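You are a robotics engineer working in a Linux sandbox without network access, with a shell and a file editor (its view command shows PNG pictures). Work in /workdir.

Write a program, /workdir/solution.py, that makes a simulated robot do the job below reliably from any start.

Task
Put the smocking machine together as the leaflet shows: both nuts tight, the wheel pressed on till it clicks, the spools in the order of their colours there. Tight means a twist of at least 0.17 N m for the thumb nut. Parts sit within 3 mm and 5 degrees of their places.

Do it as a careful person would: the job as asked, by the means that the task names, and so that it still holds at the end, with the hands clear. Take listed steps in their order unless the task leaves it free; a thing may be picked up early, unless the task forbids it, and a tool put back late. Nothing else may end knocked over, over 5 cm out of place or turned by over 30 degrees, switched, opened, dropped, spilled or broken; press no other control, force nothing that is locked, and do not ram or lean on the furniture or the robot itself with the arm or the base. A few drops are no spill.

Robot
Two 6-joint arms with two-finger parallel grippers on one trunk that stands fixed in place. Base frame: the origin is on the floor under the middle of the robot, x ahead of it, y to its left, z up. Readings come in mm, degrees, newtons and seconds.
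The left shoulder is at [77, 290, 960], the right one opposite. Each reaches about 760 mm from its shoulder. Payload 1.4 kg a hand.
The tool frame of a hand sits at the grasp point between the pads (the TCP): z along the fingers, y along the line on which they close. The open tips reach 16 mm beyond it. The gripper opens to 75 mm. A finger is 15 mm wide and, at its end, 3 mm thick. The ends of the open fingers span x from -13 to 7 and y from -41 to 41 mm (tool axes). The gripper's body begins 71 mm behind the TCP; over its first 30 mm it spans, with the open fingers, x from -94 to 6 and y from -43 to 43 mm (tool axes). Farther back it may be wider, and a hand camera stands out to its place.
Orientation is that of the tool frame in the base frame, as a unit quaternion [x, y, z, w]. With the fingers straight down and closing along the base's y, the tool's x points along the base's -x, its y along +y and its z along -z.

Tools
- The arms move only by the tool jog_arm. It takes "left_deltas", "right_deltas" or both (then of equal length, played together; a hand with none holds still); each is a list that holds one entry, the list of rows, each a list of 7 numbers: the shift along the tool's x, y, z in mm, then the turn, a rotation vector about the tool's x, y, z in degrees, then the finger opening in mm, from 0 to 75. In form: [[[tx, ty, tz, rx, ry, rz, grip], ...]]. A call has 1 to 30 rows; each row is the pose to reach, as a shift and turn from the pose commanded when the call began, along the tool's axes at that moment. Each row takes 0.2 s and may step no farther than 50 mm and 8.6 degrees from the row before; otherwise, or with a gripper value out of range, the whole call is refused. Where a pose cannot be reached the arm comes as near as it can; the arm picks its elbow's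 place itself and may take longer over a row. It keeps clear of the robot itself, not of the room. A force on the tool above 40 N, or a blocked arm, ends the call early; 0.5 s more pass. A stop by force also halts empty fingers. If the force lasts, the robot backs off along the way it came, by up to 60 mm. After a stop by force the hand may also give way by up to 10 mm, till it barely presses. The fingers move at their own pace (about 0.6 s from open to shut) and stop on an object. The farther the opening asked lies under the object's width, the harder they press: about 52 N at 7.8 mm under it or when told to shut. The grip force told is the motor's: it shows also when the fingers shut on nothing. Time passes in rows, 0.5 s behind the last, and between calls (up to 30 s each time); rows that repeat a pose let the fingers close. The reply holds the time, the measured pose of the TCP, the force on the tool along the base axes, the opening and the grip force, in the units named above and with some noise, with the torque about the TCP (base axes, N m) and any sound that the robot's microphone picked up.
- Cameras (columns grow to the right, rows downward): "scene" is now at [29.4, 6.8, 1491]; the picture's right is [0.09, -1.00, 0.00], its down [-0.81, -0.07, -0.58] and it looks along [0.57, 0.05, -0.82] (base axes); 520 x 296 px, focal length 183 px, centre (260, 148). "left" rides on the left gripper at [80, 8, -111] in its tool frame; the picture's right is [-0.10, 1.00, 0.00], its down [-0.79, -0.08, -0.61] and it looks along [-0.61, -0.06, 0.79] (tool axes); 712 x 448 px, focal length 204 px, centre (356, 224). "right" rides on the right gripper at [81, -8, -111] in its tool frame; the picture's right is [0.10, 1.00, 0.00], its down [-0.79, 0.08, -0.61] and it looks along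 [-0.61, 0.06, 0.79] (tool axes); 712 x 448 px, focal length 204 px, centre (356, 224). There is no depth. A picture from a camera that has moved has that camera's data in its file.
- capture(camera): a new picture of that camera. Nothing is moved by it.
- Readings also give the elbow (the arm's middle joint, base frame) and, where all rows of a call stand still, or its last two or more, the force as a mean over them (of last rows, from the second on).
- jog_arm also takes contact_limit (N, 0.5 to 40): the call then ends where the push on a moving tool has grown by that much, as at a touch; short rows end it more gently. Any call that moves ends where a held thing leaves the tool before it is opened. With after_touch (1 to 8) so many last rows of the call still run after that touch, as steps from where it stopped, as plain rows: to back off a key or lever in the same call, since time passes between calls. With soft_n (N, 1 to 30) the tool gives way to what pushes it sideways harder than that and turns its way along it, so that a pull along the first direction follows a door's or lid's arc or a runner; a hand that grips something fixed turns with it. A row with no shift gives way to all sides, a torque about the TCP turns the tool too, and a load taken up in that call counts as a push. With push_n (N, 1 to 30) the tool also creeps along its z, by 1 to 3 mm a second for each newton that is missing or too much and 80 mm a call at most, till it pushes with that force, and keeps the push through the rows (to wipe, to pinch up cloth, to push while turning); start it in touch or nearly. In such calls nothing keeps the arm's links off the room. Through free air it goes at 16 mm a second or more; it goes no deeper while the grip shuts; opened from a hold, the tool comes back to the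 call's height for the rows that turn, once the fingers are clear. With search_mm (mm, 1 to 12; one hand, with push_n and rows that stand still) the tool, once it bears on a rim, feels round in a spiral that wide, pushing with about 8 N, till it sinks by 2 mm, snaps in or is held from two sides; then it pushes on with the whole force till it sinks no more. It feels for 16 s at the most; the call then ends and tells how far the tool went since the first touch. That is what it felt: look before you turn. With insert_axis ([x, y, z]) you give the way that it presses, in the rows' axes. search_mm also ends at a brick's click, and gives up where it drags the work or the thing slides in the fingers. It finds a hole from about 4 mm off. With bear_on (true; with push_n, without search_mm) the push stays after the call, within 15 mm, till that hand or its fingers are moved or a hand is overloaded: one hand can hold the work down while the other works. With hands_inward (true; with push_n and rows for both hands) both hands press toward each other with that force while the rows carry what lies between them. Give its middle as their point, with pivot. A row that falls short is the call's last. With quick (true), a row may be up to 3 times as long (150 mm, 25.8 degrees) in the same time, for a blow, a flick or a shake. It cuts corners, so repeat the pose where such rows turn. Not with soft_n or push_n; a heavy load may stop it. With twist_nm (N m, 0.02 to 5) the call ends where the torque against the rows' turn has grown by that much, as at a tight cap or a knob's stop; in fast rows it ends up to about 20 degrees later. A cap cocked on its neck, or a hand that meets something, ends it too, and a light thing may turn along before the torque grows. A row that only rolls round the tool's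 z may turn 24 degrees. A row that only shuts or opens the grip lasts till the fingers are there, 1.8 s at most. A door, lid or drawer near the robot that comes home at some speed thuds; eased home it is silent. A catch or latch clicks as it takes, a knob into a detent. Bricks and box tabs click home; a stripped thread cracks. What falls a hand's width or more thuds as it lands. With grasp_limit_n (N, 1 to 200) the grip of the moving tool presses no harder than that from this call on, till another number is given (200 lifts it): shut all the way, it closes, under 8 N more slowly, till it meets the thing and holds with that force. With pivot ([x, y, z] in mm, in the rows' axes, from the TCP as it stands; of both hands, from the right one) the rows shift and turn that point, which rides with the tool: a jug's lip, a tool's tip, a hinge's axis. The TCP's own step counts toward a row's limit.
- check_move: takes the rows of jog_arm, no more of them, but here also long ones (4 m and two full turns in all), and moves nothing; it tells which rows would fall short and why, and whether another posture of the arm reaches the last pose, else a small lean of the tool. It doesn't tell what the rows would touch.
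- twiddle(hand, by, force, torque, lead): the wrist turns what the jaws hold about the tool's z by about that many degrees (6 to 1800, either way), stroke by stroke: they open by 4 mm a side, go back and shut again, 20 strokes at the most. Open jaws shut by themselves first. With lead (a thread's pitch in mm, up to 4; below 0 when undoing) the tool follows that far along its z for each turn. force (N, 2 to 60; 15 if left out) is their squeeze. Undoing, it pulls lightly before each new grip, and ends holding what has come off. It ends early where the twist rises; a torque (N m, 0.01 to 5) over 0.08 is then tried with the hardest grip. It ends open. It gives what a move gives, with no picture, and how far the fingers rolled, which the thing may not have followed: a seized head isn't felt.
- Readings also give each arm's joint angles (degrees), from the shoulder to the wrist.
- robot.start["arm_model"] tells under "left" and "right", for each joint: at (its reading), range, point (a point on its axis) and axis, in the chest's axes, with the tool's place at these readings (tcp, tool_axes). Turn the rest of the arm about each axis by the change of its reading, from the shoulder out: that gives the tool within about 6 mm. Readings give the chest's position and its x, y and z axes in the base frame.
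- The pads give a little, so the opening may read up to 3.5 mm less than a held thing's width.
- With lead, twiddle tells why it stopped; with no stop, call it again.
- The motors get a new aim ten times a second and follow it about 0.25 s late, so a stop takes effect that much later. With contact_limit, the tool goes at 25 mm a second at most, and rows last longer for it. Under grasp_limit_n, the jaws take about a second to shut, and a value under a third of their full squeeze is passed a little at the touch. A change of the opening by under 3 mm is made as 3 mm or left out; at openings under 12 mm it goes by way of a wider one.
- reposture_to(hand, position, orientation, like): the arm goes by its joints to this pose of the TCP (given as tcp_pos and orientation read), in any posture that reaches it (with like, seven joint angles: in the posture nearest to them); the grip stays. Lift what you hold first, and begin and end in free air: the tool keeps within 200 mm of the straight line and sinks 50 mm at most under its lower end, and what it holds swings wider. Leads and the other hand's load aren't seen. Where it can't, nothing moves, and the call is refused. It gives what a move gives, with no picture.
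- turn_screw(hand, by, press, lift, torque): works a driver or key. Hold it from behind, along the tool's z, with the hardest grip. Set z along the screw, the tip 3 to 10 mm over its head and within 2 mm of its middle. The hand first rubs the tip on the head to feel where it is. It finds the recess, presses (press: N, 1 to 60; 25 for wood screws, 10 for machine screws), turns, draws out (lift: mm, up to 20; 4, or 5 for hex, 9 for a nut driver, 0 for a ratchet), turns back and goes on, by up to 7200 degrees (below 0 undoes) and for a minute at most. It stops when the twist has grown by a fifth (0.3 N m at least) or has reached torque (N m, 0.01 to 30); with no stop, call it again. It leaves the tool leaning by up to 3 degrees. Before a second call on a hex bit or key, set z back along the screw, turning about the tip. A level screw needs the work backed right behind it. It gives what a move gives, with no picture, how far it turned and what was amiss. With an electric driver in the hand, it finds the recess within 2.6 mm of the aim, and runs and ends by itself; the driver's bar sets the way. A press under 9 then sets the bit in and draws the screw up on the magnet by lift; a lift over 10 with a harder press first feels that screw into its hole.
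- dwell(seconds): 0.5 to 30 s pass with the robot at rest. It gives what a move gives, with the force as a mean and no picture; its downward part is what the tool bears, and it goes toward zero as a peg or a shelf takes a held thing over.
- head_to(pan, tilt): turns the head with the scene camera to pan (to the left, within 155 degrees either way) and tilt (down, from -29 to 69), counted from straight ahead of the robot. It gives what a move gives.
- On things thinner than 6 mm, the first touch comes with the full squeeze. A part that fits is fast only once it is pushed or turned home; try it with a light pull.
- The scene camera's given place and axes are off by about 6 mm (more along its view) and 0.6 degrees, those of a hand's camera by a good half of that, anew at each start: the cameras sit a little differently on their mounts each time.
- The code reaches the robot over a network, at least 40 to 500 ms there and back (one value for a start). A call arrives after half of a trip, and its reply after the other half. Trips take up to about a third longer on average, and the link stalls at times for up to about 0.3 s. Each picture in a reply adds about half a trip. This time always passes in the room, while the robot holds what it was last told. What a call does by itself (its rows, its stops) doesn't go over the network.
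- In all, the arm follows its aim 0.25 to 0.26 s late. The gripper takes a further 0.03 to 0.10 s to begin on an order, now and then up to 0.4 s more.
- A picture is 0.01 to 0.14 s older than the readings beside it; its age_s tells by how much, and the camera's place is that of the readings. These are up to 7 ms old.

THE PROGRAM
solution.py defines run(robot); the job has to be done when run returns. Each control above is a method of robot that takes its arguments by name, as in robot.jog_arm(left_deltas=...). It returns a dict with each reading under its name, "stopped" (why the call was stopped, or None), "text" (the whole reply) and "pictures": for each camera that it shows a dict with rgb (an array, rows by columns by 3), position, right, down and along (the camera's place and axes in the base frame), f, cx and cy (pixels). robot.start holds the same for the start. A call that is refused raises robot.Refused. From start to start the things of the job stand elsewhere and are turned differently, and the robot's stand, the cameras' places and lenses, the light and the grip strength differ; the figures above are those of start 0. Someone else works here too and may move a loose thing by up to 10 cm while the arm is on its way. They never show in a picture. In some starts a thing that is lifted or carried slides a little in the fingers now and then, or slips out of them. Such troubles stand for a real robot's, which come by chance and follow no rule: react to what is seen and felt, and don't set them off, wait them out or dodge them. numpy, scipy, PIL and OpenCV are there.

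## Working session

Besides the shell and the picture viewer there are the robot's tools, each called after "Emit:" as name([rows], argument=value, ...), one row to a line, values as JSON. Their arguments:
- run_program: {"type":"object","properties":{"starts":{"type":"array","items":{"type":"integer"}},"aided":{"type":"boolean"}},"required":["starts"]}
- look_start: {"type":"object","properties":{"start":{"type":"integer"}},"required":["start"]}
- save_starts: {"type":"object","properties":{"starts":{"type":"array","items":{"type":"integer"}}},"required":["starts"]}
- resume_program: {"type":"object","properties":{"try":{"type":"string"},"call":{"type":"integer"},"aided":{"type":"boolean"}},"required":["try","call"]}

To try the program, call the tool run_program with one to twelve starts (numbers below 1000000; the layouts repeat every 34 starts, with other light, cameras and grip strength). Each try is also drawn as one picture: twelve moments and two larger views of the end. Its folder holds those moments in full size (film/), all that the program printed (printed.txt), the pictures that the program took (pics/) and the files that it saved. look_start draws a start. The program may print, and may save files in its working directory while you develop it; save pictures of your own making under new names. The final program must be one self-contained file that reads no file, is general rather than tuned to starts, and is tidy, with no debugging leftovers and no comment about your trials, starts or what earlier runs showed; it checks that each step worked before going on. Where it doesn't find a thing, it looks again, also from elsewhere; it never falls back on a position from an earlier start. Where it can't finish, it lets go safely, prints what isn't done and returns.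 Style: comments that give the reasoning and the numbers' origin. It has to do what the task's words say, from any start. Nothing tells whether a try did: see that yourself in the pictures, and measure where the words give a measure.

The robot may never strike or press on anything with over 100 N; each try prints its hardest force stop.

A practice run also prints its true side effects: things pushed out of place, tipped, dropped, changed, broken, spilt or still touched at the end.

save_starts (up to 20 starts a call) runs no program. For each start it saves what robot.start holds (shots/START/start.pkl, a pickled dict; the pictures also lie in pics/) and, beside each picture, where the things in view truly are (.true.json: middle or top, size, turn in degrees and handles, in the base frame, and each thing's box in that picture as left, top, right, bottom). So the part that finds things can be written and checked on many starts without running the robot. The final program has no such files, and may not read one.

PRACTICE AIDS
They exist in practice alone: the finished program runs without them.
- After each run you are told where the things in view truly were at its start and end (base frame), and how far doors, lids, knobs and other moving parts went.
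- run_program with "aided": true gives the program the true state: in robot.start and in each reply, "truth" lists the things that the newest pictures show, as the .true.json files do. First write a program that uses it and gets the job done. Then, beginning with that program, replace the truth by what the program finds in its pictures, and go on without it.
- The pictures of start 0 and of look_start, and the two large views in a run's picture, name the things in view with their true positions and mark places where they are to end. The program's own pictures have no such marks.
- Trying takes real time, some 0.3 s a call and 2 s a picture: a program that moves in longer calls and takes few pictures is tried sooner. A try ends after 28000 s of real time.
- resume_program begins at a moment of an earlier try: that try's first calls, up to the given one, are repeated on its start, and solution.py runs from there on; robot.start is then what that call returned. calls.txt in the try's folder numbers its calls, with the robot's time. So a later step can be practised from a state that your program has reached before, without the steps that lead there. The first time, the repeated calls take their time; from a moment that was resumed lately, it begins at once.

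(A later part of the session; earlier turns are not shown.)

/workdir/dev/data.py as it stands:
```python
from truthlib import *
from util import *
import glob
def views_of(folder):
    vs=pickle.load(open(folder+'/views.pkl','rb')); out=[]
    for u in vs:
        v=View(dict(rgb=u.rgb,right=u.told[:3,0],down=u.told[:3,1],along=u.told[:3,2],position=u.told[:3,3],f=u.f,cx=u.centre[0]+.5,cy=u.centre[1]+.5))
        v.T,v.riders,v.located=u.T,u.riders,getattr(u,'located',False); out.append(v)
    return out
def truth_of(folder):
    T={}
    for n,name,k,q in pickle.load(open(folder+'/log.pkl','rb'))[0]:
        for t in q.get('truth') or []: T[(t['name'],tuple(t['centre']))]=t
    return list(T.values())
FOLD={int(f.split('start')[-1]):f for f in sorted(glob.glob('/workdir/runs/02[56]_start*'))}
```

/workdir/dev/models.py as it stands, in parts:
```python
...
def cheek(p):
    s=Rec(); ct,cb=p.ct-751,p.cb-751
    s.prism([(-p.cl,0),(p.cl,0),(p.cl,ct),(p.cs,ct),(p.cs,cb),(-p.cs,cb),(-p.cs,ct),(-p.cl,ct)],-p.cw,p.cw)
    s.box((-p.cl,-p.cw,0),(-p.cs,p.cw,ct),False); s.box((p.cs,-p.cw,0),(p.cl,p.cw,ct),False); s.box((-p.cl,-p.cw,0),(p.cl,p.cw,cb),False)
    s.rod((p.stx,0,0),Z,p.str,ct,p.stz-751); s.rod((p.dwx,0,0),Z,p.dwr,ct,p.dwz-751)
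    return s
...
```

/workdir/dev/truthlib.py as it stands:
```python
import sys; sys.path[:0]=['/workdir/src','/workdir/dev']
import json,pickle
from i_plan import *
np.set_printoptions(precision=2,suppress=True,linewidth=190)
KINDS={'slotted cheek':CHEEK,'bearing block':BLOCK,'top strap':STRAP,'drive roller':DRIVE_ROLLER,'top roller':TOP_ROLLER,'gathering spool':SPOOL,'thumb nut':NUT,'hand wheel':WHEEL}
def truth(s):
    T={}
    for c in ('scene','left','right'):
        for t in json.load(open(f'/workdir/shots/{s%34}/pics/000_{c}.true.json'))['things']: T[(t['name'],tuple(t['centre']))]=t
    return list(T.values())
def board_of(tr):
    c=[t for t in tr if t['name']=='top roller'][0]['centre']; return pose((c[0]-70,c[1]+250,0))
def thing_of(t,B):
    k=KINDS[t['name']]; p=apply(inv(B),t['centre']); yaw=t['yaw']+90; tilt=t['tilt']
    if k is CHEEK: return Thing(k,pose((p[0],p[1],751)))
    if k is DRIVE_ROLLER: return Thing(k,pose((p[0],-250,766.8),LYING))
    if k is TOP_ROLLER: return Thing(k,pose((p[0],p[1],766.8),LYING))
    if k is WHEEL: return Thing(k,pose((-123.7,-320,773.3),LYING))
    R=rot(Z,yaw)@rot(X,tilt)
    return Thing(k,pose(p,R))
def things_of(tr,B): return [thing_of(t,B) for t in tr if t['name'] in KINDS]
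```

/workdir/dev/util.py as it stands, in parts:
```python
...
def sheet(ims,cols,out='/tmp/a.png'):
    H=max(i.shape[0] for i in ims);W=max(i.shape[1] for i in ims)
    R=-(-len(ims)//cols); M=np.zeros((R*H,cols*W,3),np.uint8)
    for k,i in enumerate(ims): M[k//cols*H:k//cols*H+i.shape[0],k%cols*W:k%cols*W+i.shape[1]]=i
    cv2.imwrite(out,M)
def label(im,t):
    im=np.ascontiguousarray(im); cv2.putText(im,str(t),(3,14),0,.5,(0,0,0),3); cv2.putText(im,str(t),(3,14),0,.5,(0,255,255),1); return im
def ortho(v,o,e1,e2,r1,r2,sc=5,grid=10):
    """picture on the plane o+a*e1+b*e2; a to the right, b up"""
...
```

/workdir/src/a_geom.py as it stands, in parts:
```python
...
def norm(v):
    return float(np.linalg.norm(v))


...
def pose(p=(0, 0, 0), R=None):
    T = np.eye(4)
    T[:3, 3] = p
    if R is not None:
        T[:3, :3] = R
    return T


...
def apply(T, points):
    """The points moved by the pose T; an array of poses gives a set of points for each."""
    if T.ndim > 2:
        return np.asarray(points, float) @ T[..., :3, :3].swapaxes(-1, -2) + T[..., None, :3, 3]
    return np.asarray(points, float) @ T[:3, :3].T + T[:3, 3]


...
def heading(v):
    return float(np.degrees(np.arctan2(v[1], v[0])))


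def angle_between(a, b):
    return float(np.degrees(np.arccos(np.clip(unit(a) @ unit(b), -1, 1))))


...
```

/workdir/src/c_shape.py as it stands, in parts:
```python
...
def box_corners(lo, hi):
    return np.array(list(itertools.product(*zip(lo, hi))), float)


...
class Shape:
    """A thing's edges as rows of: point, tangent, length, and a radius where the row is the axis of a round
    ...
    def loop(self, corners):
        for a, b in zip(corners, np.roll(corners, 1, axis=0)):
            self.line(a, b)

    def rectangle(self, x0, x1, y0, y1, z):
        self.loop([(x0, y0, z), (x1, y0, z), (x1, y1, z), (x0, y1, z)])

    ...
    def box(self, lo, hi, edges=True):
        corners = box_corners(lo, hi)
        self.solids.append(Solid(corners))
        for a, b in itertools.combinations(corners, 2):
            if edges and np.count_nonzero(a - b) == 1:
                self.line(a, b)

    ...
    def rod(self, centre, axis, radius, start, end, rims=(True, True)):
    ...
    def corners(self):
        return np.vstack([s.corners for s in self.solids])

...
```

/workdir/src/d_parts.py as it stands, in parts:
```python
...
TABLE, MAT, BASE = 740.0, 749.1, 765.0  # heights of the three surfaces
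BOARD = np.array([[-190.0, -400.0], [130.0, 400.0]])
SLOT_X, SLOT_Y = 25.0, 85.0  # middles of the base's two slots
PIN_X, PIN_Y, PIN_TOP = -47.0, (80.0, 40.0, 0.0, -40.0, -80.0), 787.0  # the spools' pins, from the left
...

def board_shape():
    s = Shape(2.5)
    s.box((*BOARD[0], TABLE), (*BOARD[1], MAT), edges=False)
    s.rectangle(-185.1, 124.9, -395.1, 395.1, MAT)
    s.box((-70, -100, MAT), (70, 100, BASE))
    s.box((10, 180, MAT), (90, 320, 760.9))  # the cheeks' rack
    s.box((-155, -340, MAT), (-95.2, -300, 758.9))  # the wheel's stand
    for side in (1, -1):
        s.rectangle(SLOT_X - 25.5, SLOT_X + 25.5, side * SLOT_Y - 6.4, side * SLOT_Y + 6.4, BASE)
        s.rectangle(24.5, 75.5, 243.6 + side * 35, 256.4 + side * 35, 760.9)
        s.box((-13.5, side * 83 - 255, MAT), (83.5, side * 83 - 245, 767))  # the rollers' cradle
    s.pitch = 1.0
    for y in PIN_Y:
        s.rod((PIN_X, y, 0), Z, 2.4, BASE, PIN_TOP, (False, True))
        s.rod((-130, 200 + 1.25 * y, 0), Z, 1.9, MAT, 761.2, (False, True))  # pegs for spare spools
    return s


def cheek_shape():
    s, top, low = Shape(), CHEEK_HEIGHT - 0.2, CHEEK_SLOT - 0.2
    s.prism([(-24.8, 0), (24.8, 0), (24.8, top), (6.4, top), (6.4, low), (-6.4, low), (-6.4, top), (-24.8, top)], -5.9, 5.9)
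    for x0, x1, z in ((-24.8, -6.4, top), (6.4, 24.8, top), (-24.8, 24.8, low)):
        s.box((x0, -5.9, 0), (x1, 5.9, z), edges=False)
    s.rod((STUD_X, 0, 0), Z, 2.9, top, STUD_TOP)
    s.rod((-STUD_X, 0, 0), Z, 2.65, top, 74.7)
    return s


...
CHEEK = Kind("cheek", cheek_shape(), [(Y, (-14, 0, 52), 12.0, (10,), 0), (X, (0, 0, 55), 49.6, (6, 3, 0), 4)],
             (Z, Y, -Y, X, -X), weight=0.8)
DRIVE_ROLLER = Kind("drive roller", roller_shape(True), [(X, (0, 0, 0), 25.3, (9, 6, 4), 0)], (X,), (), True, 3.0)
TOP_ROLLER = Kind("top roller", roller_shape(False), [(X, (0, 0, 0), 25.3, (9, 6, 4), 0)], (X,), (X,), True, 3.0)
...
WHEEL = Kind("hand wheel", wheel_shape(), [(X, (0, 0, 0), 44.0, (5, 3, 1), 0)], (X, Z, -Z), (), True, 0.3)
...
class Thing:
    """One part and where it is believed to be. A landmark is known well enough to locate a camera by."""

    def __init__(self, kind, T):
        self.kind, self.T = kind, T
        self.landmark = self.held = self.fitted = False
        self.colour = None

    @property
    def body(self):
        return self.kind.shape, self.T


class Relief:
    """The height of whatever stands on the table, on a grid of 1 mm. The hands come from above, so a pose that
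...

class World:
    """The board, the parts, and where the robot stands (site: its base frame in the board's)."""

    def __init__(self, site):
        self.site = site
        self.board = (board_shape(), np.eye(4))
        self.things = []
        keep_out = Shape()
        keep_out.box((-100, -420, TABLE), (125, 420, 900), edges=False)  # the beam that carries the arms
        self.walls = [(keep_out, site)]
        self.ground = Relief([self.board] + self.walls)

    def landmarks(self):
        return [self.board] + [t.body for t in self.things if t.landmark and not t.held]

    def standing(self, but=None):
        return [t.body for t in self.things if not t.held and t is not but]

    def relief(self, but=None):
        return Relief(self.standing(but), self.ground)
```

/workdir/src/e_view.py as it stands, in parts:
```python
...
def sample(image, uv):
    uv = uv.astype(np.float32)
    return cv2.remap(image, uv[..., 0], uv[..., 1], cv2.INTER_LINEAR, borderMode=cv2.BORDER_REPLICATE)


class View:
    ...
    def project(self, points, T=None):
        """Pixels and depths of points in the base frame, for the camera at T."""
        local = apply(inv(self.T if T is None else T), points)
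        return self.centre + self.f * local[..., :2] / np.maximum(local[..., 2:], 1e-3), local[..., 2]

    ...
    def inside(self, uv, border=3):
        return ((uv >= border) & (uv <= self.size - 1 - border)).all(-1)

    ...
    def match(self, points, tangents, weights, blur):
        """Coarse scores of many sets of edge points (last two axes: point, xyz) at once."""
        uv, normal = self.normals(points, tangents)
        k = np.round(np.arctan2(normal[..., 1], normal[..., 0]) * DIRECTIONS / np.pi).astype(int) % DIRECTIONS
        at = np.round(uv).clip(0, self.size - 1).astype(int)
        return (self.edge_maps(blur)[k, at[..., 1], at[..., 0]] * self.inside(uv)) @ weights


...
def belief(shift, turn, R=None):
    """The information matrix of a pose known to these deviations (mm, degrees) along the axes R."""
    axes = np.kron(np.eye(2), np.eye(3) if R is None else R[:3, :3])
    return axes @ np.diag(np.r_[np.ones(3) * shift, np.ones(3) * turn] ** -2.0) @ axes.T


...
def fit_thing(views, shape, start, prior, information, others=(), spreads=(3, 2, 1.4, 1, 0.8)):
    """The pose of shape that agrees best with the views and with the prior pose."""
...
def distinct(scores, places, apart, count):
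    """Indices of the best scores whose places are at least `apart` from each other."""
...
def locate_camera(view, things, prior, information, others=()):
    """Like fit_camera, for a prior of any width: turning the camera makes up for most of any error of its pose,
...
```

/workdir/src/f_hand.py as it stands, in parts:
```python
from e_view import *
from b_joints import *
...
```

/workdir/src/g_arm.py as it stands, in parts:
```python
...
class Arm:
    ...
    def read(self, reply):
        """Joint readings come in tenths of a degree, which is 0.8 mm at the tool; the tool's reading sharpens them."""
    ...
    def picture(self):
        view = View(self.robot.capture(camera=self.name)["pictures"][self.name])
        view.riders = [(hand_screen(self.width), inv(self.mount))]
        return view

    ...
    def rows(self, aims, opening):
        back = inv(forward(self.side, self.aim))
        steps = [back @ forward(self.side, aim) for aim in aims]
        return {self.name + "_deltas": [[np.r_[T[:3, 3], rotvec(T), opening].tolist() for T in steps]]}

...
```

View /tmp/a.png

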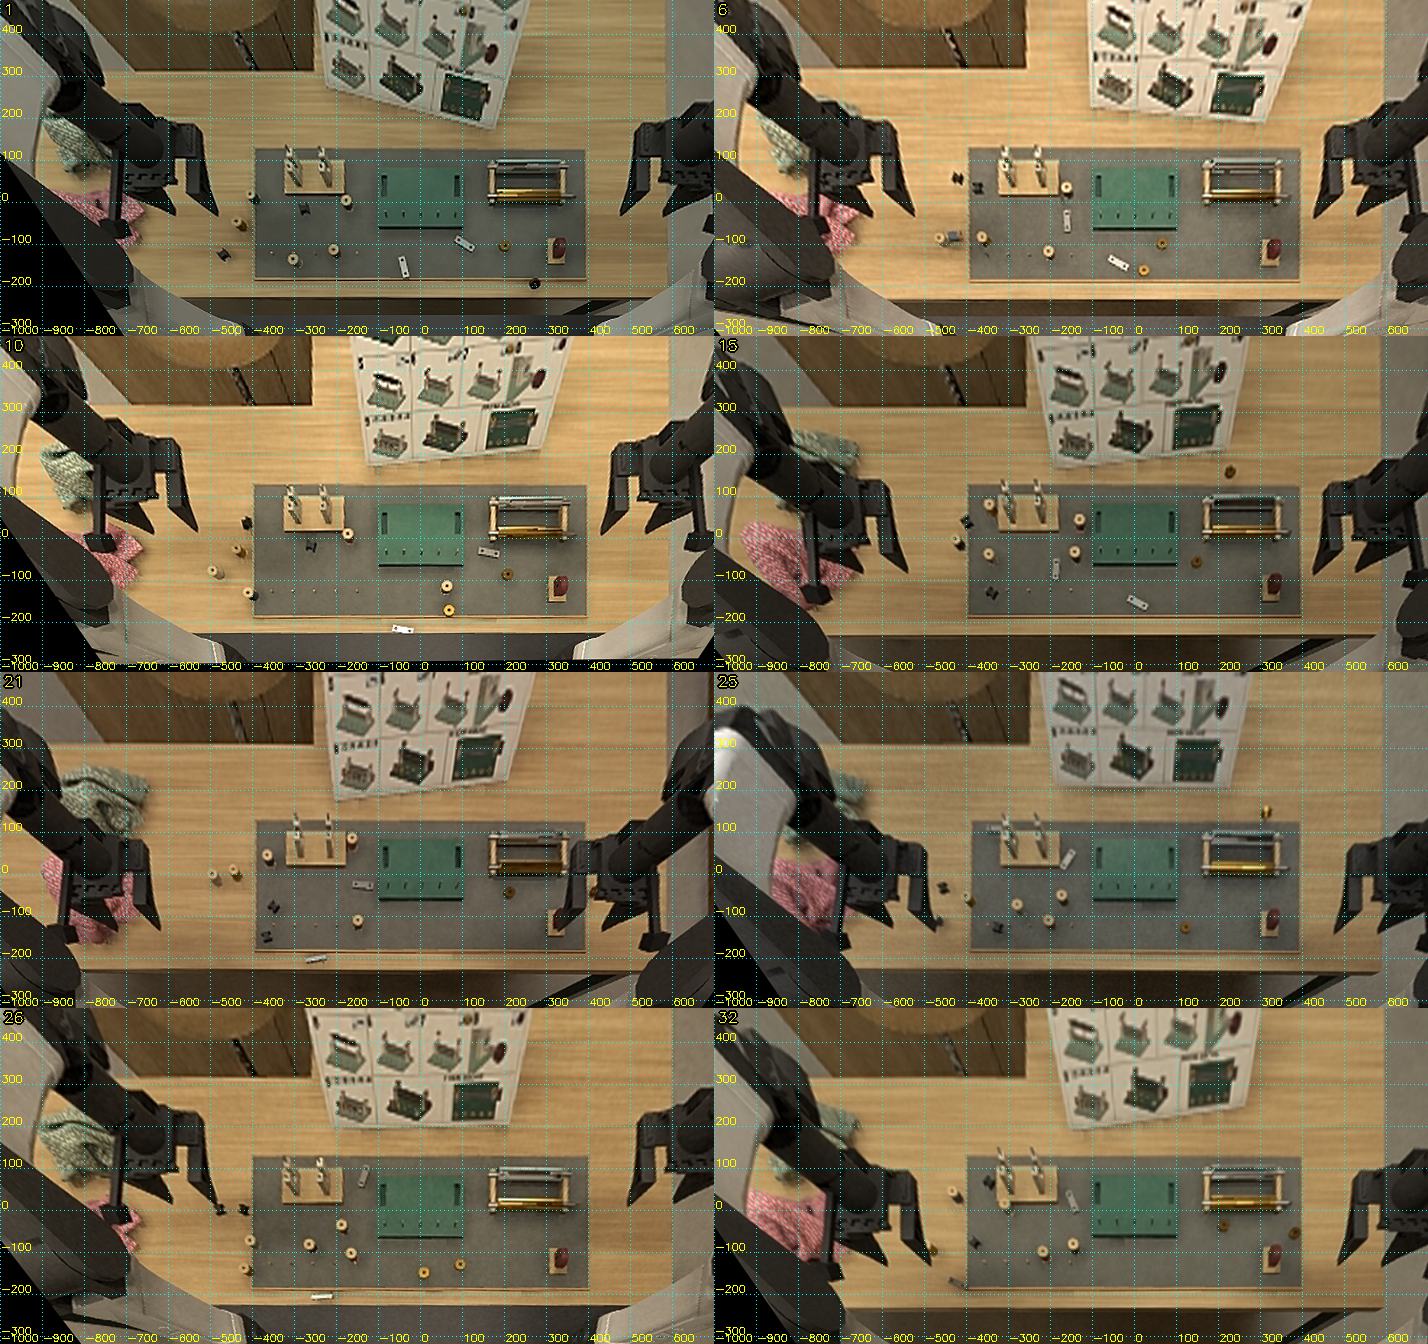

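```bash
cd /workdir && mkdir -p old && cp -r src old/src1 && python - <<'E'
s=open('src/d_parts.py').read()
i=s.index('def board_shape():'); j=s.index('def cheek_shape():')
s=s[:i]+'''def slot(shape, x, y, top):
    """A slot for a cheek."""
    shape.rectangle(x - 25.5, x + 25.5, y - 6.4, y + 6.4, top)
    shape.box((x - 25.5, y - 6.4, top - 1), (x + 25.5, y + 6.4, top - 0.5), edges=False)


def board_shape():
    s = Shape(2.5)
    s.box((*BOARD[0], TABLE), (*BOARD[1], MAT), edges=False)
    s.rectangle(-185.1, 124.9, -395.1, 395.1, MAT)
    s.box((10, 180, MAT), (90, 320, 760.9))  # the cheeks' rack
    s.box((-155, -340, MAT), (-95.2, -300, 758.9))  # the wheel's stand
    for side in (1, -1):
        slot(s, 50, 250 + side * 35, 760.9)
        s.box((-13.5, side * 83 - 255, MAT), (83.5, side * 83 - 245, 767))  # the rollers' cradle
    s.pitch = 1.0
    for y in PIN_Y:
        s.rod((-130, 200 + 1.25 * y, 0), Z, 1.9, MAT, 761.2, (False, True))  # pegs for spare spools
    return s


def base_shape():
    s = Shape(2.5)
    s.box((-70, -100, MAT), (70, 100, BASE))
    for side in (1, -1):
        slot(s, SLOT_X, side * SLOT_Y, BASE)
    s.pitch = 1.0
    for y in PIN_Y:
        s.rod((PIN_X, y, 0), Z, 2.4, BASE, PIN_TOP, (False, True))
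    return s


'''+s[j:]
i=s.index('class World:')
s=s[:i]+'''class World:
    """The board, the machine's base on it, the parts, and where the robot stands (site: its frame in the board's)."""

    def __init__(self, site):
        self.site = site
        self.board, self.base = (board_shape(), np.eye(4)), (base_shape(), np.eye(4))
        self.things = []
        self.ground = Relief([self.board])
        self.add_wall((-100, -420, TABLE), (125, 420, 900), site)  # the beam that carries the arms

    def add_wall(self, lo, hi, T):
        wall = Shape()
        wall.box(lo, hi, edges=False)
        self.ground = Relief([(wall, T)], self.ground)

    def machine(self):
        return [self.base] + [t.body for t in self.things if t.fitted and not t.held]

    def loose(self):
        return [t for t in self.things if not (t.fitted or t.held or t.lost)]

    def bodies(self, but=None):
        """All that stands still."""
        return [self.board, self.base] + [t.body for t in self.things if not (t.held or t.lost or t is but)]

    def relief(self, but=None):
        return Relief(self.bodies(but)[1:], self.ground)

    def floors(self):
        """The broad boxes of the board and the base, on which a part can lie: (solid, pose), the lowest first."""
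        return [(s, T) for shape, T in (self.board, self.base) for s in shape.solids if np.ptp(s.corners, axis=0)[:2].min() > 20]

    def level(self, points):
        """The height of the floor under each point."""
        level = np.full(np.shape(points)[:-1], TABLE)
        for solid, T in self.floors():
            over = (np.abs(apply(inv(T), points) - solid.middle)[..., :2] < np.ptp(solid.corners, axis=0)[:2] / 2).all(-1)
            level[over] = solid.corners[:, 2].max()
        return level
'''
s=s.replace('''    """One part and where it is believed to be. A landmark is known well enough to locate a camera by."""

    def __init__(self, kind, T):
        self.kind, self.T = kind, T
        self.landmark = self.held = self.fitted = False
''','''    """One part and where it is believed to be."""

    def __init__(self, kind, T):
        self.kind, self.T = kind, T
        self.held = self.fitted = self.lost = self.leaning = False
''')
open('src/d_parts.py','w').write(s)
E
cat > src/e_find.py <<'E'
from e_view import *
# ----------------------------------------------------------------------------
# Finding parts: patches that stand out from the surface under them, then the kind and pose that explain their edges
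# ----------------------------------------------------------------------------

TABLE_TOP = np.array([[-228.0, -590.0], [300.0, 650.0]])  # where parts are looked for: the free part of the table


def paint(labels, view, corners, value):
    """Fills the outline of a convex body into a picture of labels."""
    local = apply(inv(view.T), corners)
    front, behind = local[local[:, 2] >= 5], local[local[:, 2] < 5]
    if len(front):  # what lies behind the camera is cut off
        cuts = [a + (b - a) * (a[2] - 5) / (a[2] - b[2]) for a in front for b in behind]
        local = np.vstack([front] + cuts)
        uv = view.centre + view.f * local[:, :2] / local[:, 2:]
        cv2.fillConvexPoly(labels, cv2.convexHull(np.round(uv).astype(np.int32)), value)


def surfaces(view, world):
    """For each pixel the number of the bare surface that it should show (1 table, 2 mat, ...), else 0."""
    labels = np.zeros(view.size[::-1], np.uint8)
    paint(labels, view, box_corners((*TABLE_TOP[0] + 2, TABLE), (*TABLE_TOP[1], TABLE)), 1)
    floors = world.floors()
    for number, (solid, T) in enumerate(floors, 2):
        lo, hi = solid.corners.min(0), solid.corners.max(0)
        inset = 5.5 if number == 2 else 1.0  # the mat has a wooden rim
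        paint(labels, view, apply(T, solid.corners), 0)
        paint(labels, view, apply(T, box_corners((*lo[:2] + inset, hi[2]), (*hi[:2] - inset, hi[2]))), number)
    for shape, T in world.bodies() + [(s, view.T @ T) for s, T in view.riders]:
        for solid in shape.solids:
            if not any(solid is floor for floor, _ in floors):
                paint(labels, view, apply(T, solid.corners), 0)
    kernel = np.ones((5, 5), np.uint8)
    return np.where(cv2.erode(labels, kernel) == cv2.dilate(labels, kernel), labels, 0)


def oddness(view, labels):
    """How much each pixel differs from the surface round it, from 0 to 1."""
    tone, odd = view.tone * np.float32([1, 2, 2]), np.zeros(labels.shape, np.float32)
    for number in np.unique(labels[labels > 0]):
        mine = labels == number
        usual = np.median(tone[mine], axis=0)
        for limit in (0.3, 0.15):  # wood grain and soft shadows stay under 0.15
            weight = (mine * (0.01 + (np.linalg.norm(tone - usual, axis=2) < limit))).astype(np.float32)
            usual = cv2.blur(tone * weight[..., None], (61, 61)) / (cv2.blur(weight, (61, 61))[..., None] + 1e-6)
        odd[mine] = np.clip(np.linalg.norm(tone - usual, axis=2)[mine] / 0.2 - 0.4, 0, 1)
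    return odd


def sharpness(view, points):
    """Pixels per mm at these points; 0 outside the picture."""
    uv, depth = view.project(points)
    return view.inside(uv, 6) * (depth > 20) * view.f / np.linalg.norm(points - view.T[:3, 3], axis=-1)


def patches(views, world):
    """Places where the views agree that something lies that is not known, the plainest first."""
    x, y = np.meshgrid(*[np.arange(lo, hi, 2.0) for lo, hi in TABLE_TOP.T], indexing="ij")
    grid = np.stack([x, y, x], -1)
    grid[..., 2] = world.level(grid) + 4
    total, weights = 0, 0
    for view in views:
        labels = surfaces(view, world)
        uv = view.project(grid)[0]
        weight = sharpness(view, grid) ** 3 * sample(np.float32(labels > 0), uv)
        total, weights = total + weight * sample(oddness(view, labels), uv), weights + weight
    mean = (cv2.GaussianBlur(total, (0, 0), 2.5) / (cv2.GaussianBlur(weights, (0, 0), 2.5) + 0.05))
    peaks = (mean == cv2.dilate(mean, np.ones((5, 5)))) & (mean > 0.2)
    patches.map = mean  # DEV
    return [(grid[peaks][k], mean[peaks][k]) for k in distinct(mean[peaks], grid[peaks], 14, 40)] if peaks.any() else []
E
sed -i 's/^from e_view import \*/from e_find import */' src/f_hand.py
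cat >> dev/data.py <<'E'
def world_of(s):
    tr=truth(s); B=board_of(tr); w=World(inv(B)); th=things_of(tr,B)
    w.things=[t for t in th if t.kind in (CHEEK,DRIVE_ROLLER,TOP_ROLLER,WHEEL)]
    return w,[t for t in th if t not in w.things]
E
cd dev && export OMP_NUM_THREADS=1 && cat > u1.py <<'E'
from data import *
import time
ims=[]
for s in FOLD:
    vs=views_of(FOLD[s])[1:]; w,th=world_of(s); t0=time.time()
    c=patches(vs,w); P=np.array([p for p,_ in c]); 
    d=np.array([[norm((t.T[:3,3]-p)[:2]) for p in P] for t in th])
    print(s,len(c),'%.1fs'%(time.time()-t0),' '.join('%s%d/%.2f'%(t.kind.name.split()[-1][:2],d[k].min(),c[d[k].argmin()][1]) for k,t in enumerate(th)),'| false',[(int(p[0]),int(p[1]),round(float(m),2)) for (p,m),e in zip(c,d.min(0)) if e>26])
    ims.append(label(cv2.cvtColor(np.uint8(patches.map[::-1,::-1]*255),cv2.COLOR_GRAY2BGR),s))
sheet(ims[:8],2)
E
python u1.py
```

```text
1 40 2.4s bl3/0.79 st6/0.80 bl0/0.93 st3/0.78 sp6/0.89 sp4/0.69 sp1/0.97 sp3/0.92 sp0/0.92 nu1/0.97 nu3/0.91 | false [(208, -86, 0.93), (190, -160, 0.92), (260, 114, 0.92), (252, 84, 0.9), (228, -138, 0.9), (234, -118, 0.9), (238, -94, 0.9), (230, 4, 0.89), (-118, -334, 0.83), (58, -318, 0.81), (46, -340, 0.75), (62, -272, 0.7), (64, -200, 0.66), (64, -240, 0.66), (-8, -314, 0.64), (-8, -298, 0.64), (-8, -260, 0.62), (-10, -182, 0.61), (-2, -342, 0.58), (40, 278, 0.58), (-8, -212, 0.54), (24, -338, 0.51), (60, 278, 0.46), (32, -172, 0.35), (-130, 350, 0.34), (70, -158, 0.33), (32, 404, 0.3)]
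21 40 1.9s bl4/0.91 st2/0.75 bl5/0.61 st8/0.64 sp2/0.94 sp3/0.90 sp4/0.88 sp2/0.96 sp3/0.89 nu1/0.97 nu5/0.95 | false [(216, -40, 0.91), (200, 96, 0.91), (206, 54, 0.91), (220, -104, 0.91), (230, -160, 0.91), (224, -120, 0.91), (236, 90, 0.9), (210, -4, 0.89), (194, 200, 0.88), (230, 188, 0.87), (190, 150, 0.86), (-8, -294, 0.83), (-8, -308, 0.82), (-6, -198, 0.8), (60, -316, 0.8), (-6, -254, 0.79), (64, -204, 0.78), (62, -188, 0.77), (64, -230, 0.76), (64, -274, 0.74), (0, -348, 0.74), (64, -258, 0.73), (-118, -346, 0.71), (-136, -334, 0.48), (-60, -106, 0.46), (-2, -162, 0.44), (28, -346, 0.38)]
23 40 2.0s bl2/0.92 st9/0.86 bl3/0.90 st1/0.82 sp1/0.97 sp1/0.97 sp2/0.97 sp6/0.92 sp5/0.95 nu2/0.98 nu1/0.91 | false [(220, -228, 0.9), (226, -90, 0.9), (218, -136, 0.9), (256, 90, 0.89), (260, 122, 0.89), (266, 164, 0.88), (252, 60, 0.88), (-8, -314, 0.85), (-6, -276, 0.83), (-8, -184, 0.81), (-6, -242, 0.8), (62, -314, 0.79), (62, -186, 0.79), (0, -346, 0.77), (62, -218, 0.74), (64, -244, 0.72), (64, -274, 0.71), (-144, -348, 0.7), (32, -340, 0.69), (-128, -334, 0.6), (64, -340, 0.43), (-2, -162, 0.42), (38, 278, 0.42), (16, 94, 0.4), (38, 76, 0.39), (-154, -310, 0.36), (68, -160, 0.35)]
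3 40 2.1s bl3/0.95 st4/0.82 bl2/0.92 st5/0.84 sp1/0.97 sp1/0.97 sp1/0.96 sp0/0.95 sp2/0.92 nu1/0.97 nu0/0.97 | false [(214, 160, 0.93), (240, -6, 0.91), (264, 58, 0.91), (234, 32, 0.89), (268, -222, 0.84), (58, -180, 0.79), (62, -314, 0.79), (-8, -184, 0.75), (-128, -334, 0.74), (20, -342, 0.73), (-8, -316, 0.73), (64, -232, 0.73), (-8, -288, 0.7), (64, -272, 0.7), (-8, -254, 0.69), (0, -346, 0.67), (46, -340, 0.67), (38, 278, 0.53), (68, -160, 0.45), (-4, -162, 0.42), (38, 78, 0.41), (24, 402, 0.39), (-130, 350, 0.38), (76, 68, 0.31), (-92, 402, 0.29), (-194, -292, 0.29), (52, 94, 0.28), (-110, 402, 0.27), (90, 246, 0.27)]
10 40 2.0s bl2/0.94 st11/0.94 bl4/0.83 st4/0.87 sp2/0.97 sp3/0.71 sp1/0.96 sp5/0.88 sp9/0.79 nu1/0.97 nu2/0.95 | false [(196, 6, 0.94), (184, 112, 0.94), (200, -28, 0.94), (188, 84, 0.93), (206, -86, 0.93), (208, -112, 0.92), (192, 40, 0.91), (212, -162, 0.9), (268, 128, 0.9), (216, -198, 0.9), (256, 102, 0.89), (218, -232, 0.89), (266, -54, 0.88), (266, -188, 0.82), (268, -212, 0.81), (270, 28, 0.81), (58, -320, 0.8), (58, -180, 0.75), (-122, -334, 0.7), (48, -160, 0.68), (60, -342, 0.61), (-8, -294, 0.6), (62, -244, 0.59), (-8, -228, 0.56), (0, -348, 0.52), (-8, -254, 0.52), (-8, -186, 0.52), (40, 278, 0.51)]
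12 40 2.0s bl1/0.96 st12/0.81 bl2/0.95 st4/0.83 sp1/0.97 sp1/0.96 sp1/0.95 sp8/0.86 sp5/0.90 nu0/0.96 nu10/0.53 | false [(200, 86, 0.93), (202, 6, 0.93), (240, 90, 0.92), (194, 50, 0.91), (230, 40, 0.91), (244, -244, 0.91), (266, 52, 0.91), (256, -306, 0.9), (-124, -332, 0.8), (60, -316, 0.79), (58, -182, 0.76), (-8, -184, 0.75), (22, -342, 0.75), (-8, -312, 0.7), (60, -340, 0.7), (-8, -230, 0.69), (-2, -344, 0.69), (-8, -294, 0.68), (-8, -260, 0.68), (62, -228, 0.65), (64, -258, 0.65), (40, 278, 0.57), (100, 184, 0.51), (64, -158, 0.49), (-4, -162, 0.47), (22, 402, 0.39), (-96, 402, 0.38), (-110, 402, 0.38)]
13 40 2.0s bl1/0.95 st2/0.94 bl1/0.95 st8/0.82 sp1/0.97 sp1/0.96 sp1/0.96 sp1/0.96 sp6/0.84 nu1/0.97 nu2/0.96 | false [(210, 120, 0.95), (204, 178, 0.94), (210, 70, 0.94), (218, -44, 0.93), (218, -18, 0.92), (272, 202, 0.91), (230, -186, 0.9), (226, -160, 0.86), (272, -94, 0.84), (274, -114, 0.82), (272, -138, 0.8), (272, -160, 0.79), (60, -316, 0.76), (-130, -334, 0.75), (58, -178, 0.72), (44, -340, 0.72), (42, 276, 0.66), (62, -236, 0.65), (60, -158, 0.64), (-8, -290, 0.59), (62, 276, 0.59), (-2, -344, 0.58), (-8, -310, 0.58), (-8, -182, 0.51), (-54, 82, 0.49), (54, -106, 0.49), (20, -338, 0.48), (-6, -212, 0.48), (32, -172, 0.4)]
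15 40 1.9s bl3/0.84 st10/0.80 bl2/0.92 st6/0.80 sp2/0.96 sp1/0.95 sp1/0.97 sp7/0.90 sp1/0.90 nu1/0.97 nu2/0.90 | false [(186, 122, 0.94), (200, 100, 0.94), (182, 182, 0.94), (202, 180, 0.93), (204, -30, 0.93), (210, 154, 0.93), (196, 14, 0.93), (250, 172, 0.91), (252, 130, 0.9), (256, 70, 0.89), (270, 130, 0.88), (264, -114, 0.87), (266, -136, 0.86), (218, -176, 0.85), (254, -224, 0.83), (62, -316, 0.79), (-128, -334, 0.78), (60, -182, 0.71), (22, -342, 0.71), (-8, -208, 0.7), (-8, -186, 0.7), (-8, -314, 0.69), (0, -344, 0.68), (62, -222, 0.68), (-6, -292, 0.67), (-6, -260, 0.67), (64, -236, 0.67), (64, -250, 0.67)]
17 40 2.0s bl2/0.84 st5/0.76 bl2/0.94 st7/0.85 sp1/0.95 sp1/0.96 sp0/0.96 sp5/0.85 sp4/0.90 nu1/0.97 nu1/0.97 | false [(196, -80, 0.94), (246, 162, 0.93), (172, -182, 0.93), (238, 132, 0.92), (214, -188, 0.92), (182, -122, 0.92), (180, -138, 0.92), (230, 94, 0.9), (236, -142, 0.89), (220, 58, 0.89), (230, -162, 0.89), (242, -94, 0.87), (276, -216, 0.85), (-118, -336, 0.83), (60, -318, 0.78), (60, -180, 0.74), (58, -340, 0.7), (142, 344, 0.64), (64, -244, 0.62), (62, -218, 0.62), (-8, -284, 0.58), (0, -346, 0.58), (-8, -300, 0.58), (-8, -264, 0.57), (38, 276, 0.56), (54, -106, 0.52), (-8, -182, 0.49), (40, 222, 0.48), (64, -158, 0.47)]
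18 40 2.1s bl3/0.96 st4/0.83 bl3/0.94 st4/0.80 sp2/0.97 sp1/0.96 sp1/0.96 sp0/0.96 sp2/0.90 nu1/0.96 nu3/0.90 | false [(202, 108, 0.94), (202, 142, 0.94), (204, -20, 0.94), (206, -126, 0.94), (202, 182, 0.94), (202, 70, 0.93), (204, 2, 0.93), (206, -62, 0.93), (248, 28, 0.92), (256, -116, 0.91), (260, -160, 0.87), (60, -316, 0.76), (60, -182, 0.73), (-128, -332, 0.72), (62, -202, 0.67), (0, -348, 0.66), (40, 276, 0.66), (64, -262, 0.64), (-8, -314, 0.63), (-6, -214, 0.58), (-6, -186, 0.57), (-6, -232, 0.57), (-6, -260, 0.56), (58, -160, 0.53), (42, -160, 0.53), (38, 208, 0.47), (20, -344, 0.45), (66, -344, 0.4)]
19 40 2.1s bl2/0.86 st5/0.88 bl6/0.80 st14/0.61 sp1/0.96 sp6/0.84 sp0/0.96 sp2/0.96 sp4/0.92 nu0/0.97 nu3/0.75 | false [(218, -106, 0.94), (202, -170, 0.94), (230, -54, 0.93), (226, -74, 0.93), (244, -28, 0.92), (246, 26, 0.92), (264, -148, 0.91), (248, -188, 0.88), (272, -282, 0.79), (60, -180, 0.73), (62, -318, 0.69), (40, -160, 0.68), (0, -350, 0.68), (-132, -334, 0.65), (64, -226, 0.63), (64, -252, 0.62), (64, -282, 0.6), (-6, -312, 0.59), (22, -344, 0.58), (36, 208, 0.58), (-6, -298, 0.58), (42, -174, 0.57), (-6, -258, 0.56), (-6, -240, 0.56), (36, 274, 0.55), (66, -344, 0.54), (-6, -214, 0.53)]
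25 40 2.1s bl1/0.89 st6/0.84 bl1/0.96 st19/0.80 sp4/0.89 sp2/0.93 sp0/0.96 sp6/0.90 sp3/0.95 nu1/0.97 nu13/0.86 | false [(220, -116, 0.92), (220, -50, 0.92), (226, 184, 0.92), (224, 128, 0.92), (238, 126, 0.92), (222, 0, 0.92), (224, 78, 0.92), (226, 152, 0.91), (230, 46, 0.9), (246, -218, 0.89), (264, -138, 0.86), (-8, -316, 0.84), (-10, -184, 0.83), (-6, -278, 0.82), (-6, -260, 0.82), (268, -160, 0.8), (0, -344, 0.8), (58, -180, 0.8), (268, -184, 0.79), (60, -318, 0.79), (-132, -334, 0.78), (-6, -234, 0.78), (62, -218, 0.73), (62, -256, 0.73), (30, -340, 0.7), (40, 76, 0.51), (66, -340, 0.47), (-116, 402, 0.42), (-134, 402, 0.39)]
26 40 2.0s bl1/0.95 st1/0.71 bl2/0.95 st5/0.67 sp2/0.97 sp7/0.83 sp0/0.96 sp1/0.95 sp3/0.84 nu1/0.97 nu1/0.97 | false [(208, 102, 0.95), (206, 76, 0.95), (206, 148, 0.94), (206, 180, 0.94), (238, 82, 0.94), (210, -76, 0.93), (208, 30, 0.93), (212, -48, 0.92), (210, -18, 0.92), (210, -170, 0.91), (212, -194, 0.91), (274, 180, 0.87), (262, -100, 0.86), (-114, -334, 0.81), (264, -144, 0.8), (60, -318, 0.77), (54, -340, 0.74), (60, -178, 0.74), (40, 276, 0.69), (62, -252, 0.65), (64, 276, 0.62), (-2, -344, 0.6), (-8, -308, 0.59), (-8, -290, 0.58), (-8, -258, 0.56), (-8, -182, 0.48), (52, -104, 0.46)]
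32 40 2.1s bl1/0.96 st1/0.92 bl5/0.82 st2/0.77 sp1/0.96 sp6/0.91 sp1/0.96 sp2/0.96 sp3/0.89 nu2/0.97 nu2/0.96 | false [(202, 146, 0.93), (214, 16, 0.92), (208, 92, 0.92), (220, -4, 0.91), (206, 114, 0.91), (252, -240, 0.89), (254, 60, 0.88), (-120, -336, 0.83), (0, -346, 0.8), (-8, -312, 0.8), (-6, -274, 0.78), (60, -184, 0.77), (-8, -184, 0.77), (62, -314, 0.76), (-6, -240, 0.76), (62, -252, 0.71), (62, -236, 0.7), (38, 278, 0.62), (32, -340, 0.6), (64, -340, 0.5), (60, 278, 0.47), (88, 246, 0.41), (-134, 402, 0.37), (-194, -290, 0.34), (-122, 486, 0.33), (-42, 402, 0.33), (12, -102, 0.33), (38, 206, 0.32), (-130, 350, 0.31)]
6 40 2.0s bl2/0.96 st8/0.77 bl2/0.93 st2/0.76 sp6/0.91 sp1/0.96 sp1/0.97 sp5/0.90 sp25/0.90 nu1/0.97 nu2/0.97 | false [(202, -270, 0.94), (234, 78, 0.94), (206, -244, 0.93), (222, -58, 0.93), (250, 92, 0.93), (252, -286, 0.92), (206, -214, 0.92), (260, -240, 0.91), (266, -202, 0.88), (250, -188, 0.87), (-124, -334, 0.81), (60, -316, 0.79), (60, -182, 0.73), (40, 276, 0.71), (46, -340, 0.69), (62, -274, 0.65), (62, -218, 0.62), (-8, -316, 0.61), (-2, -344, 0.59), (-8, -290, 0.56), (-8, -186, 0.56), (64, 276, 0.54), (20, -338, 0.54), (64, -158, 0.52), (-52, 62, 0.47), (54, -106, 0.47), (-54, 78, 0.47)]
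8 40 2.0s bl2/0.82 st13/0.67 bl2/0.93 st5/0.80 sp1/0.96 sp0/0.96 sp6/0.89 sp2/0.96 sp3/0.85 nu0/0.97 nu2/0.89 | false [(210, -178, 0.93), (272, 142, 0.92), (264, 86, 0.92), (204, -210, 0.91), (250, 12, 0.91), (254, -224, 0.91), (218, -148, 0.91), (234, -46, 0.9), (266, -194, 0.89), (268, -164, 0.85), (258, -118, 0.84), (270, -142, 0.84), (272, -100, 0.83), (-116, -334, 0.81), (58, -180, 0.8), (60, -316, 0.79), (-10, -182, 0.79), (46, -340, 0.72), (-8, -218, 0.72), (64, -264, 0.71), (64, -214, 0.68), (-8, -258, 0.68), (-8, -304, 0.68), (-8, -288, 0.66), (-2, -342, 0.55), (40, 224, 0.49), (18, -338, 0.46), (36, 276, 0.44)]
```

View /tmp/a.png

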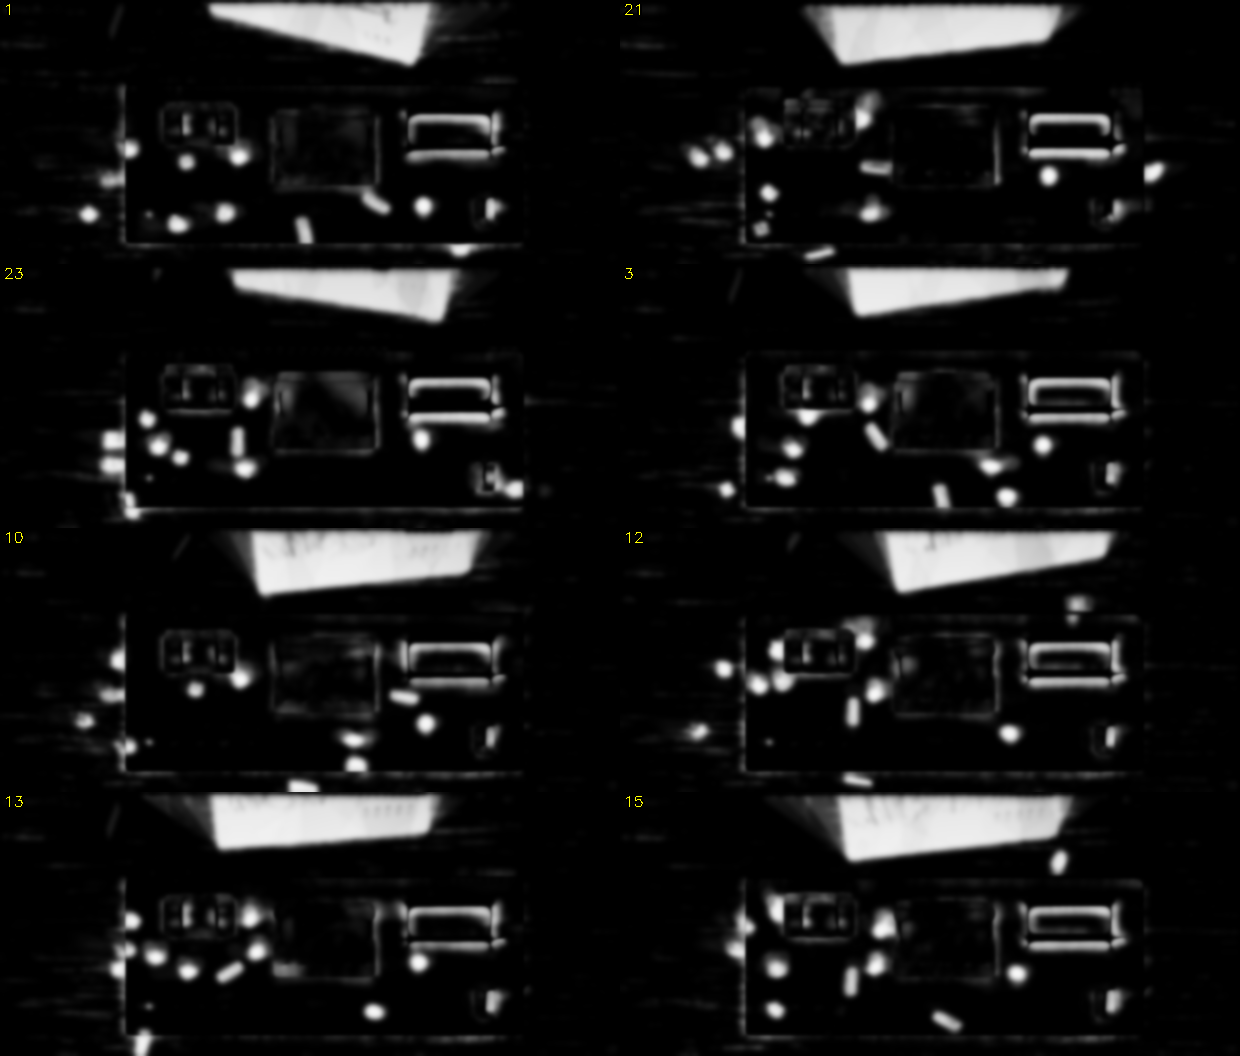

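```bash
cd /workdir/dev && export OMP_NUM_THREADS=1 && python - <<'E'
from data import *
ims=[]
for s in (6,10):
    vs=views_of(FOLD[s]); ims.append(cv2.resize(vs[-1].rgb[::-1,::-1,::-1][120:420,120:600],None,fx=1.5,fy=1.5,interpolation=cv2.INTER_CUBIC))
vs=views_of(FOLD[6])
ims.append(cv2.resize(vs[5].rgb[::-1,::-1,::-1][:300,232:],None,fx=1.5,fy=1.5,interpolation=cv2.INTER_CUBIC))
ims.append(cv2.resize(vs[0].rgb[:,:,::-1][30:150,200:392],None,fx=3.75,fy=3.75,interpolation=cv2.INTER_CUBIC))
sheet(ims,2)
E
```

```text
(no output)
```

View /tmp/a.png

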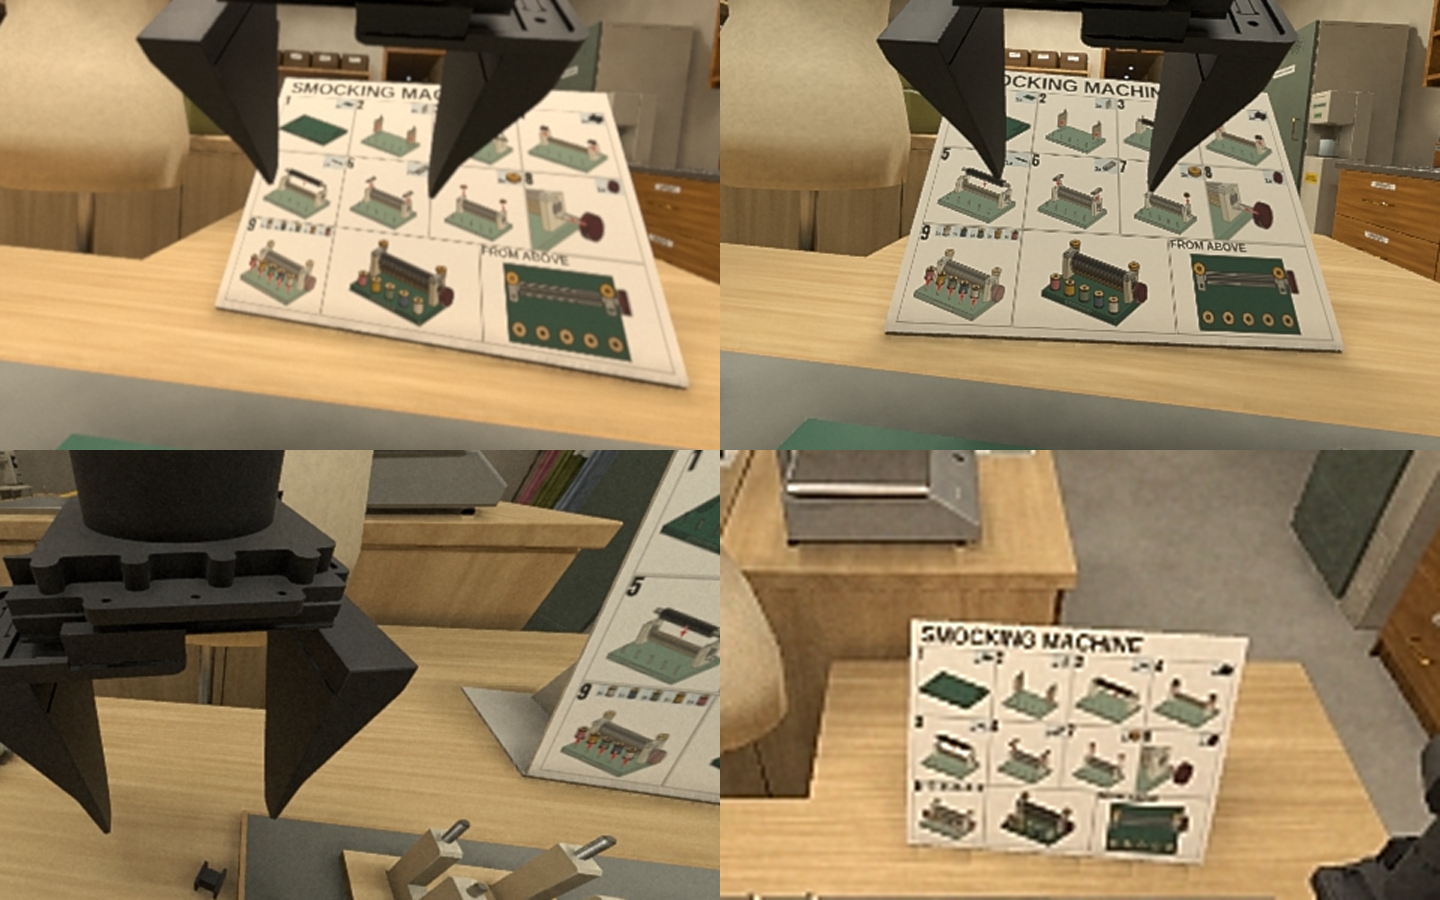

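```bash
cd /workdir/dev && export OMP_NUM_THREADS=1 && cat > u2.py <<'E'
from data import *
def card(W=420,L=297):
    s=Shape(6); s.loop([(0,-W/2,0),(0,W/2,0),(0,W/2,L),(0,-W/2,L)]); s.box((0.2,-W/2,0),(3,W/2,L),False); return s
ims=[]
for s in (6,10,17,25,1):
    vs=views_of(FOLD[s]); w,th=world_of(s); v=vs[0]
    f=locate_camera(v,w.bodies(),v.T,belief(15,1.0)); v.T=f.T
    c=card(); H=np.array([pose((x,y,743),rot(Z,a)@rot(Y,28)) for a in range(-30,31,3) for x in range(150,330,5) for y in range(-300,200,5)])
    p,t=c.rows[::4,:3],c.rows[::4,3:6]
    sc=v.match(apply(H,p),t@H[:,:3,:3].swapaxes(1,2),np.ones(len(p)),1.5); T=H[sc.argmax()]
    for W,L in ((420,297),(416,297),(424,297),(420,293),(420,301)):
        f=fit_thing(vs[-3:]+vs[3:6],card(W,L),T,T,belief(10,5),w.bodies(),(6,4,3,2,1.4,1,.8))
        print(s,W,L,'%.2f %d'%(f.share,f.found),f.T[:3,3],'yaw %.1f lean %.1f roll %.1f'%(heading(f.T[:3,1])-90,angle_between(f.T[:3,2],Z),np.degrees(f.T[2,1])))
        if (W,L)==(420,297): F=f.T
    if s!=1: ims.append(ortho(vs[-1],F[:3,3],-F[:3,1],F[:3,2],(-100,80),(-5,110),sc=4,grid=0 if s!=10 else 10))
sheet(ims,2)
E
python u2.py
```

```text
6 420 297 0.80 1918 [ 205.53 -101.81  745.48] yaw -5.2 lean 29.7 roll -0.1
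6 416 297 0.71 1688 [204.58 -99.7  746.35] yaw -5.6 lean 29.6 roll -0.3
6 424 297 0.71 1714 [ 206.96 -103.5   744.23] yaw -4.8 lean 29.7 roll 0.3
6 420 293 0.81 1949 [ 205.36 -101.81  745.53] yaw -5.2 lean 29.8 roll -0.1
6 420 301 0.86 2070 [ 205.25 -101.79  745.57] yaw -5.2 lean 29.9 roll -0.1
10 420 297 0.78 1820 [191.87 -80.12 745.4 ] yaw 6.0 lean 29.8 roll -0.1
10 416 297 0.69 1595 [190.41 -78.48 746.42] yaw 5.6 lean 29.7 roll -0.4
10 424 297 0.69 1619 [193.33 -81.5  744.27] yaw 6.4 lean 29.9 roll 0.3
10 420 293 0.81 1870 [191.77 -80.11 745.44] yaw 6.0 lean 29.8 roll -0.1
10 420 301 0.83 1927 [191.66 -80.19 745.46] yaw 6.0 lean 29.9 roll -0.0
17 420 297 0.87 1998 [199.93   7.16 745.42] yaw -11.9 lean 29.8 roll 0.0
17 416 297 0.76 1724 [198.68   9.31 746.73] yaw -12.4 lean 29.8 roll -0.3
17 424 297 0.77 1774 [200.62   5.21 744.47] yaw -11.6 lean 29.9 roll 0.3
17 420 293 0.88 1997 [199.77   7.18 745.49] yaw -11.9 lean 29.9 roll 0.0
17 420 301 0.87 1987 [199.67   7.19 745.54] yaw -11.9 lean 29.9 roll 0.1
25 420 297 0.86 2185 [212.86 -14.38 744.54] yaw -1.1 lean 29.1 roll 0.0
25 416 297 0.84 2103 [209.71 -12.37 746.34] yaw -1.7 lean 29.7 roll -0.3
25 424 297 0.78 1992 [214.93 -15.99 743.31] yaw -0.8 lean 28.6 roll 0.2
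25 420 293 0.79 2001 [213.82 -14.63 743.94] yaw -0.9 lean 27.8 roll 0.1
25 420 301 0.91 2290 [211.62 -14.48 745.13] yaw -1.0 lean 30.2 roll 0.1
1 420 297 0.82 1703 [224.79  25.38 745.64] yaw -14.6 lean 29.7 roll 0.1
1 416 297 0.73 1515 [223.91  23.53 745.98] yaw -14.4 lean 29.4 roll 0.2
1 424 297 0.75 1567 [225.41  23.92 744.72] yaw -14.3 lean 30.0 roll 0.3
1 420 293 0.86 1796 [224.65  25.4  745.68] yaw -14.6 lean 29.8 roll 0.0
1 420 301 0.88 1843 [224.39  25.41 745.72] yaw -14.6 lean 30.0 roll -0.0
```

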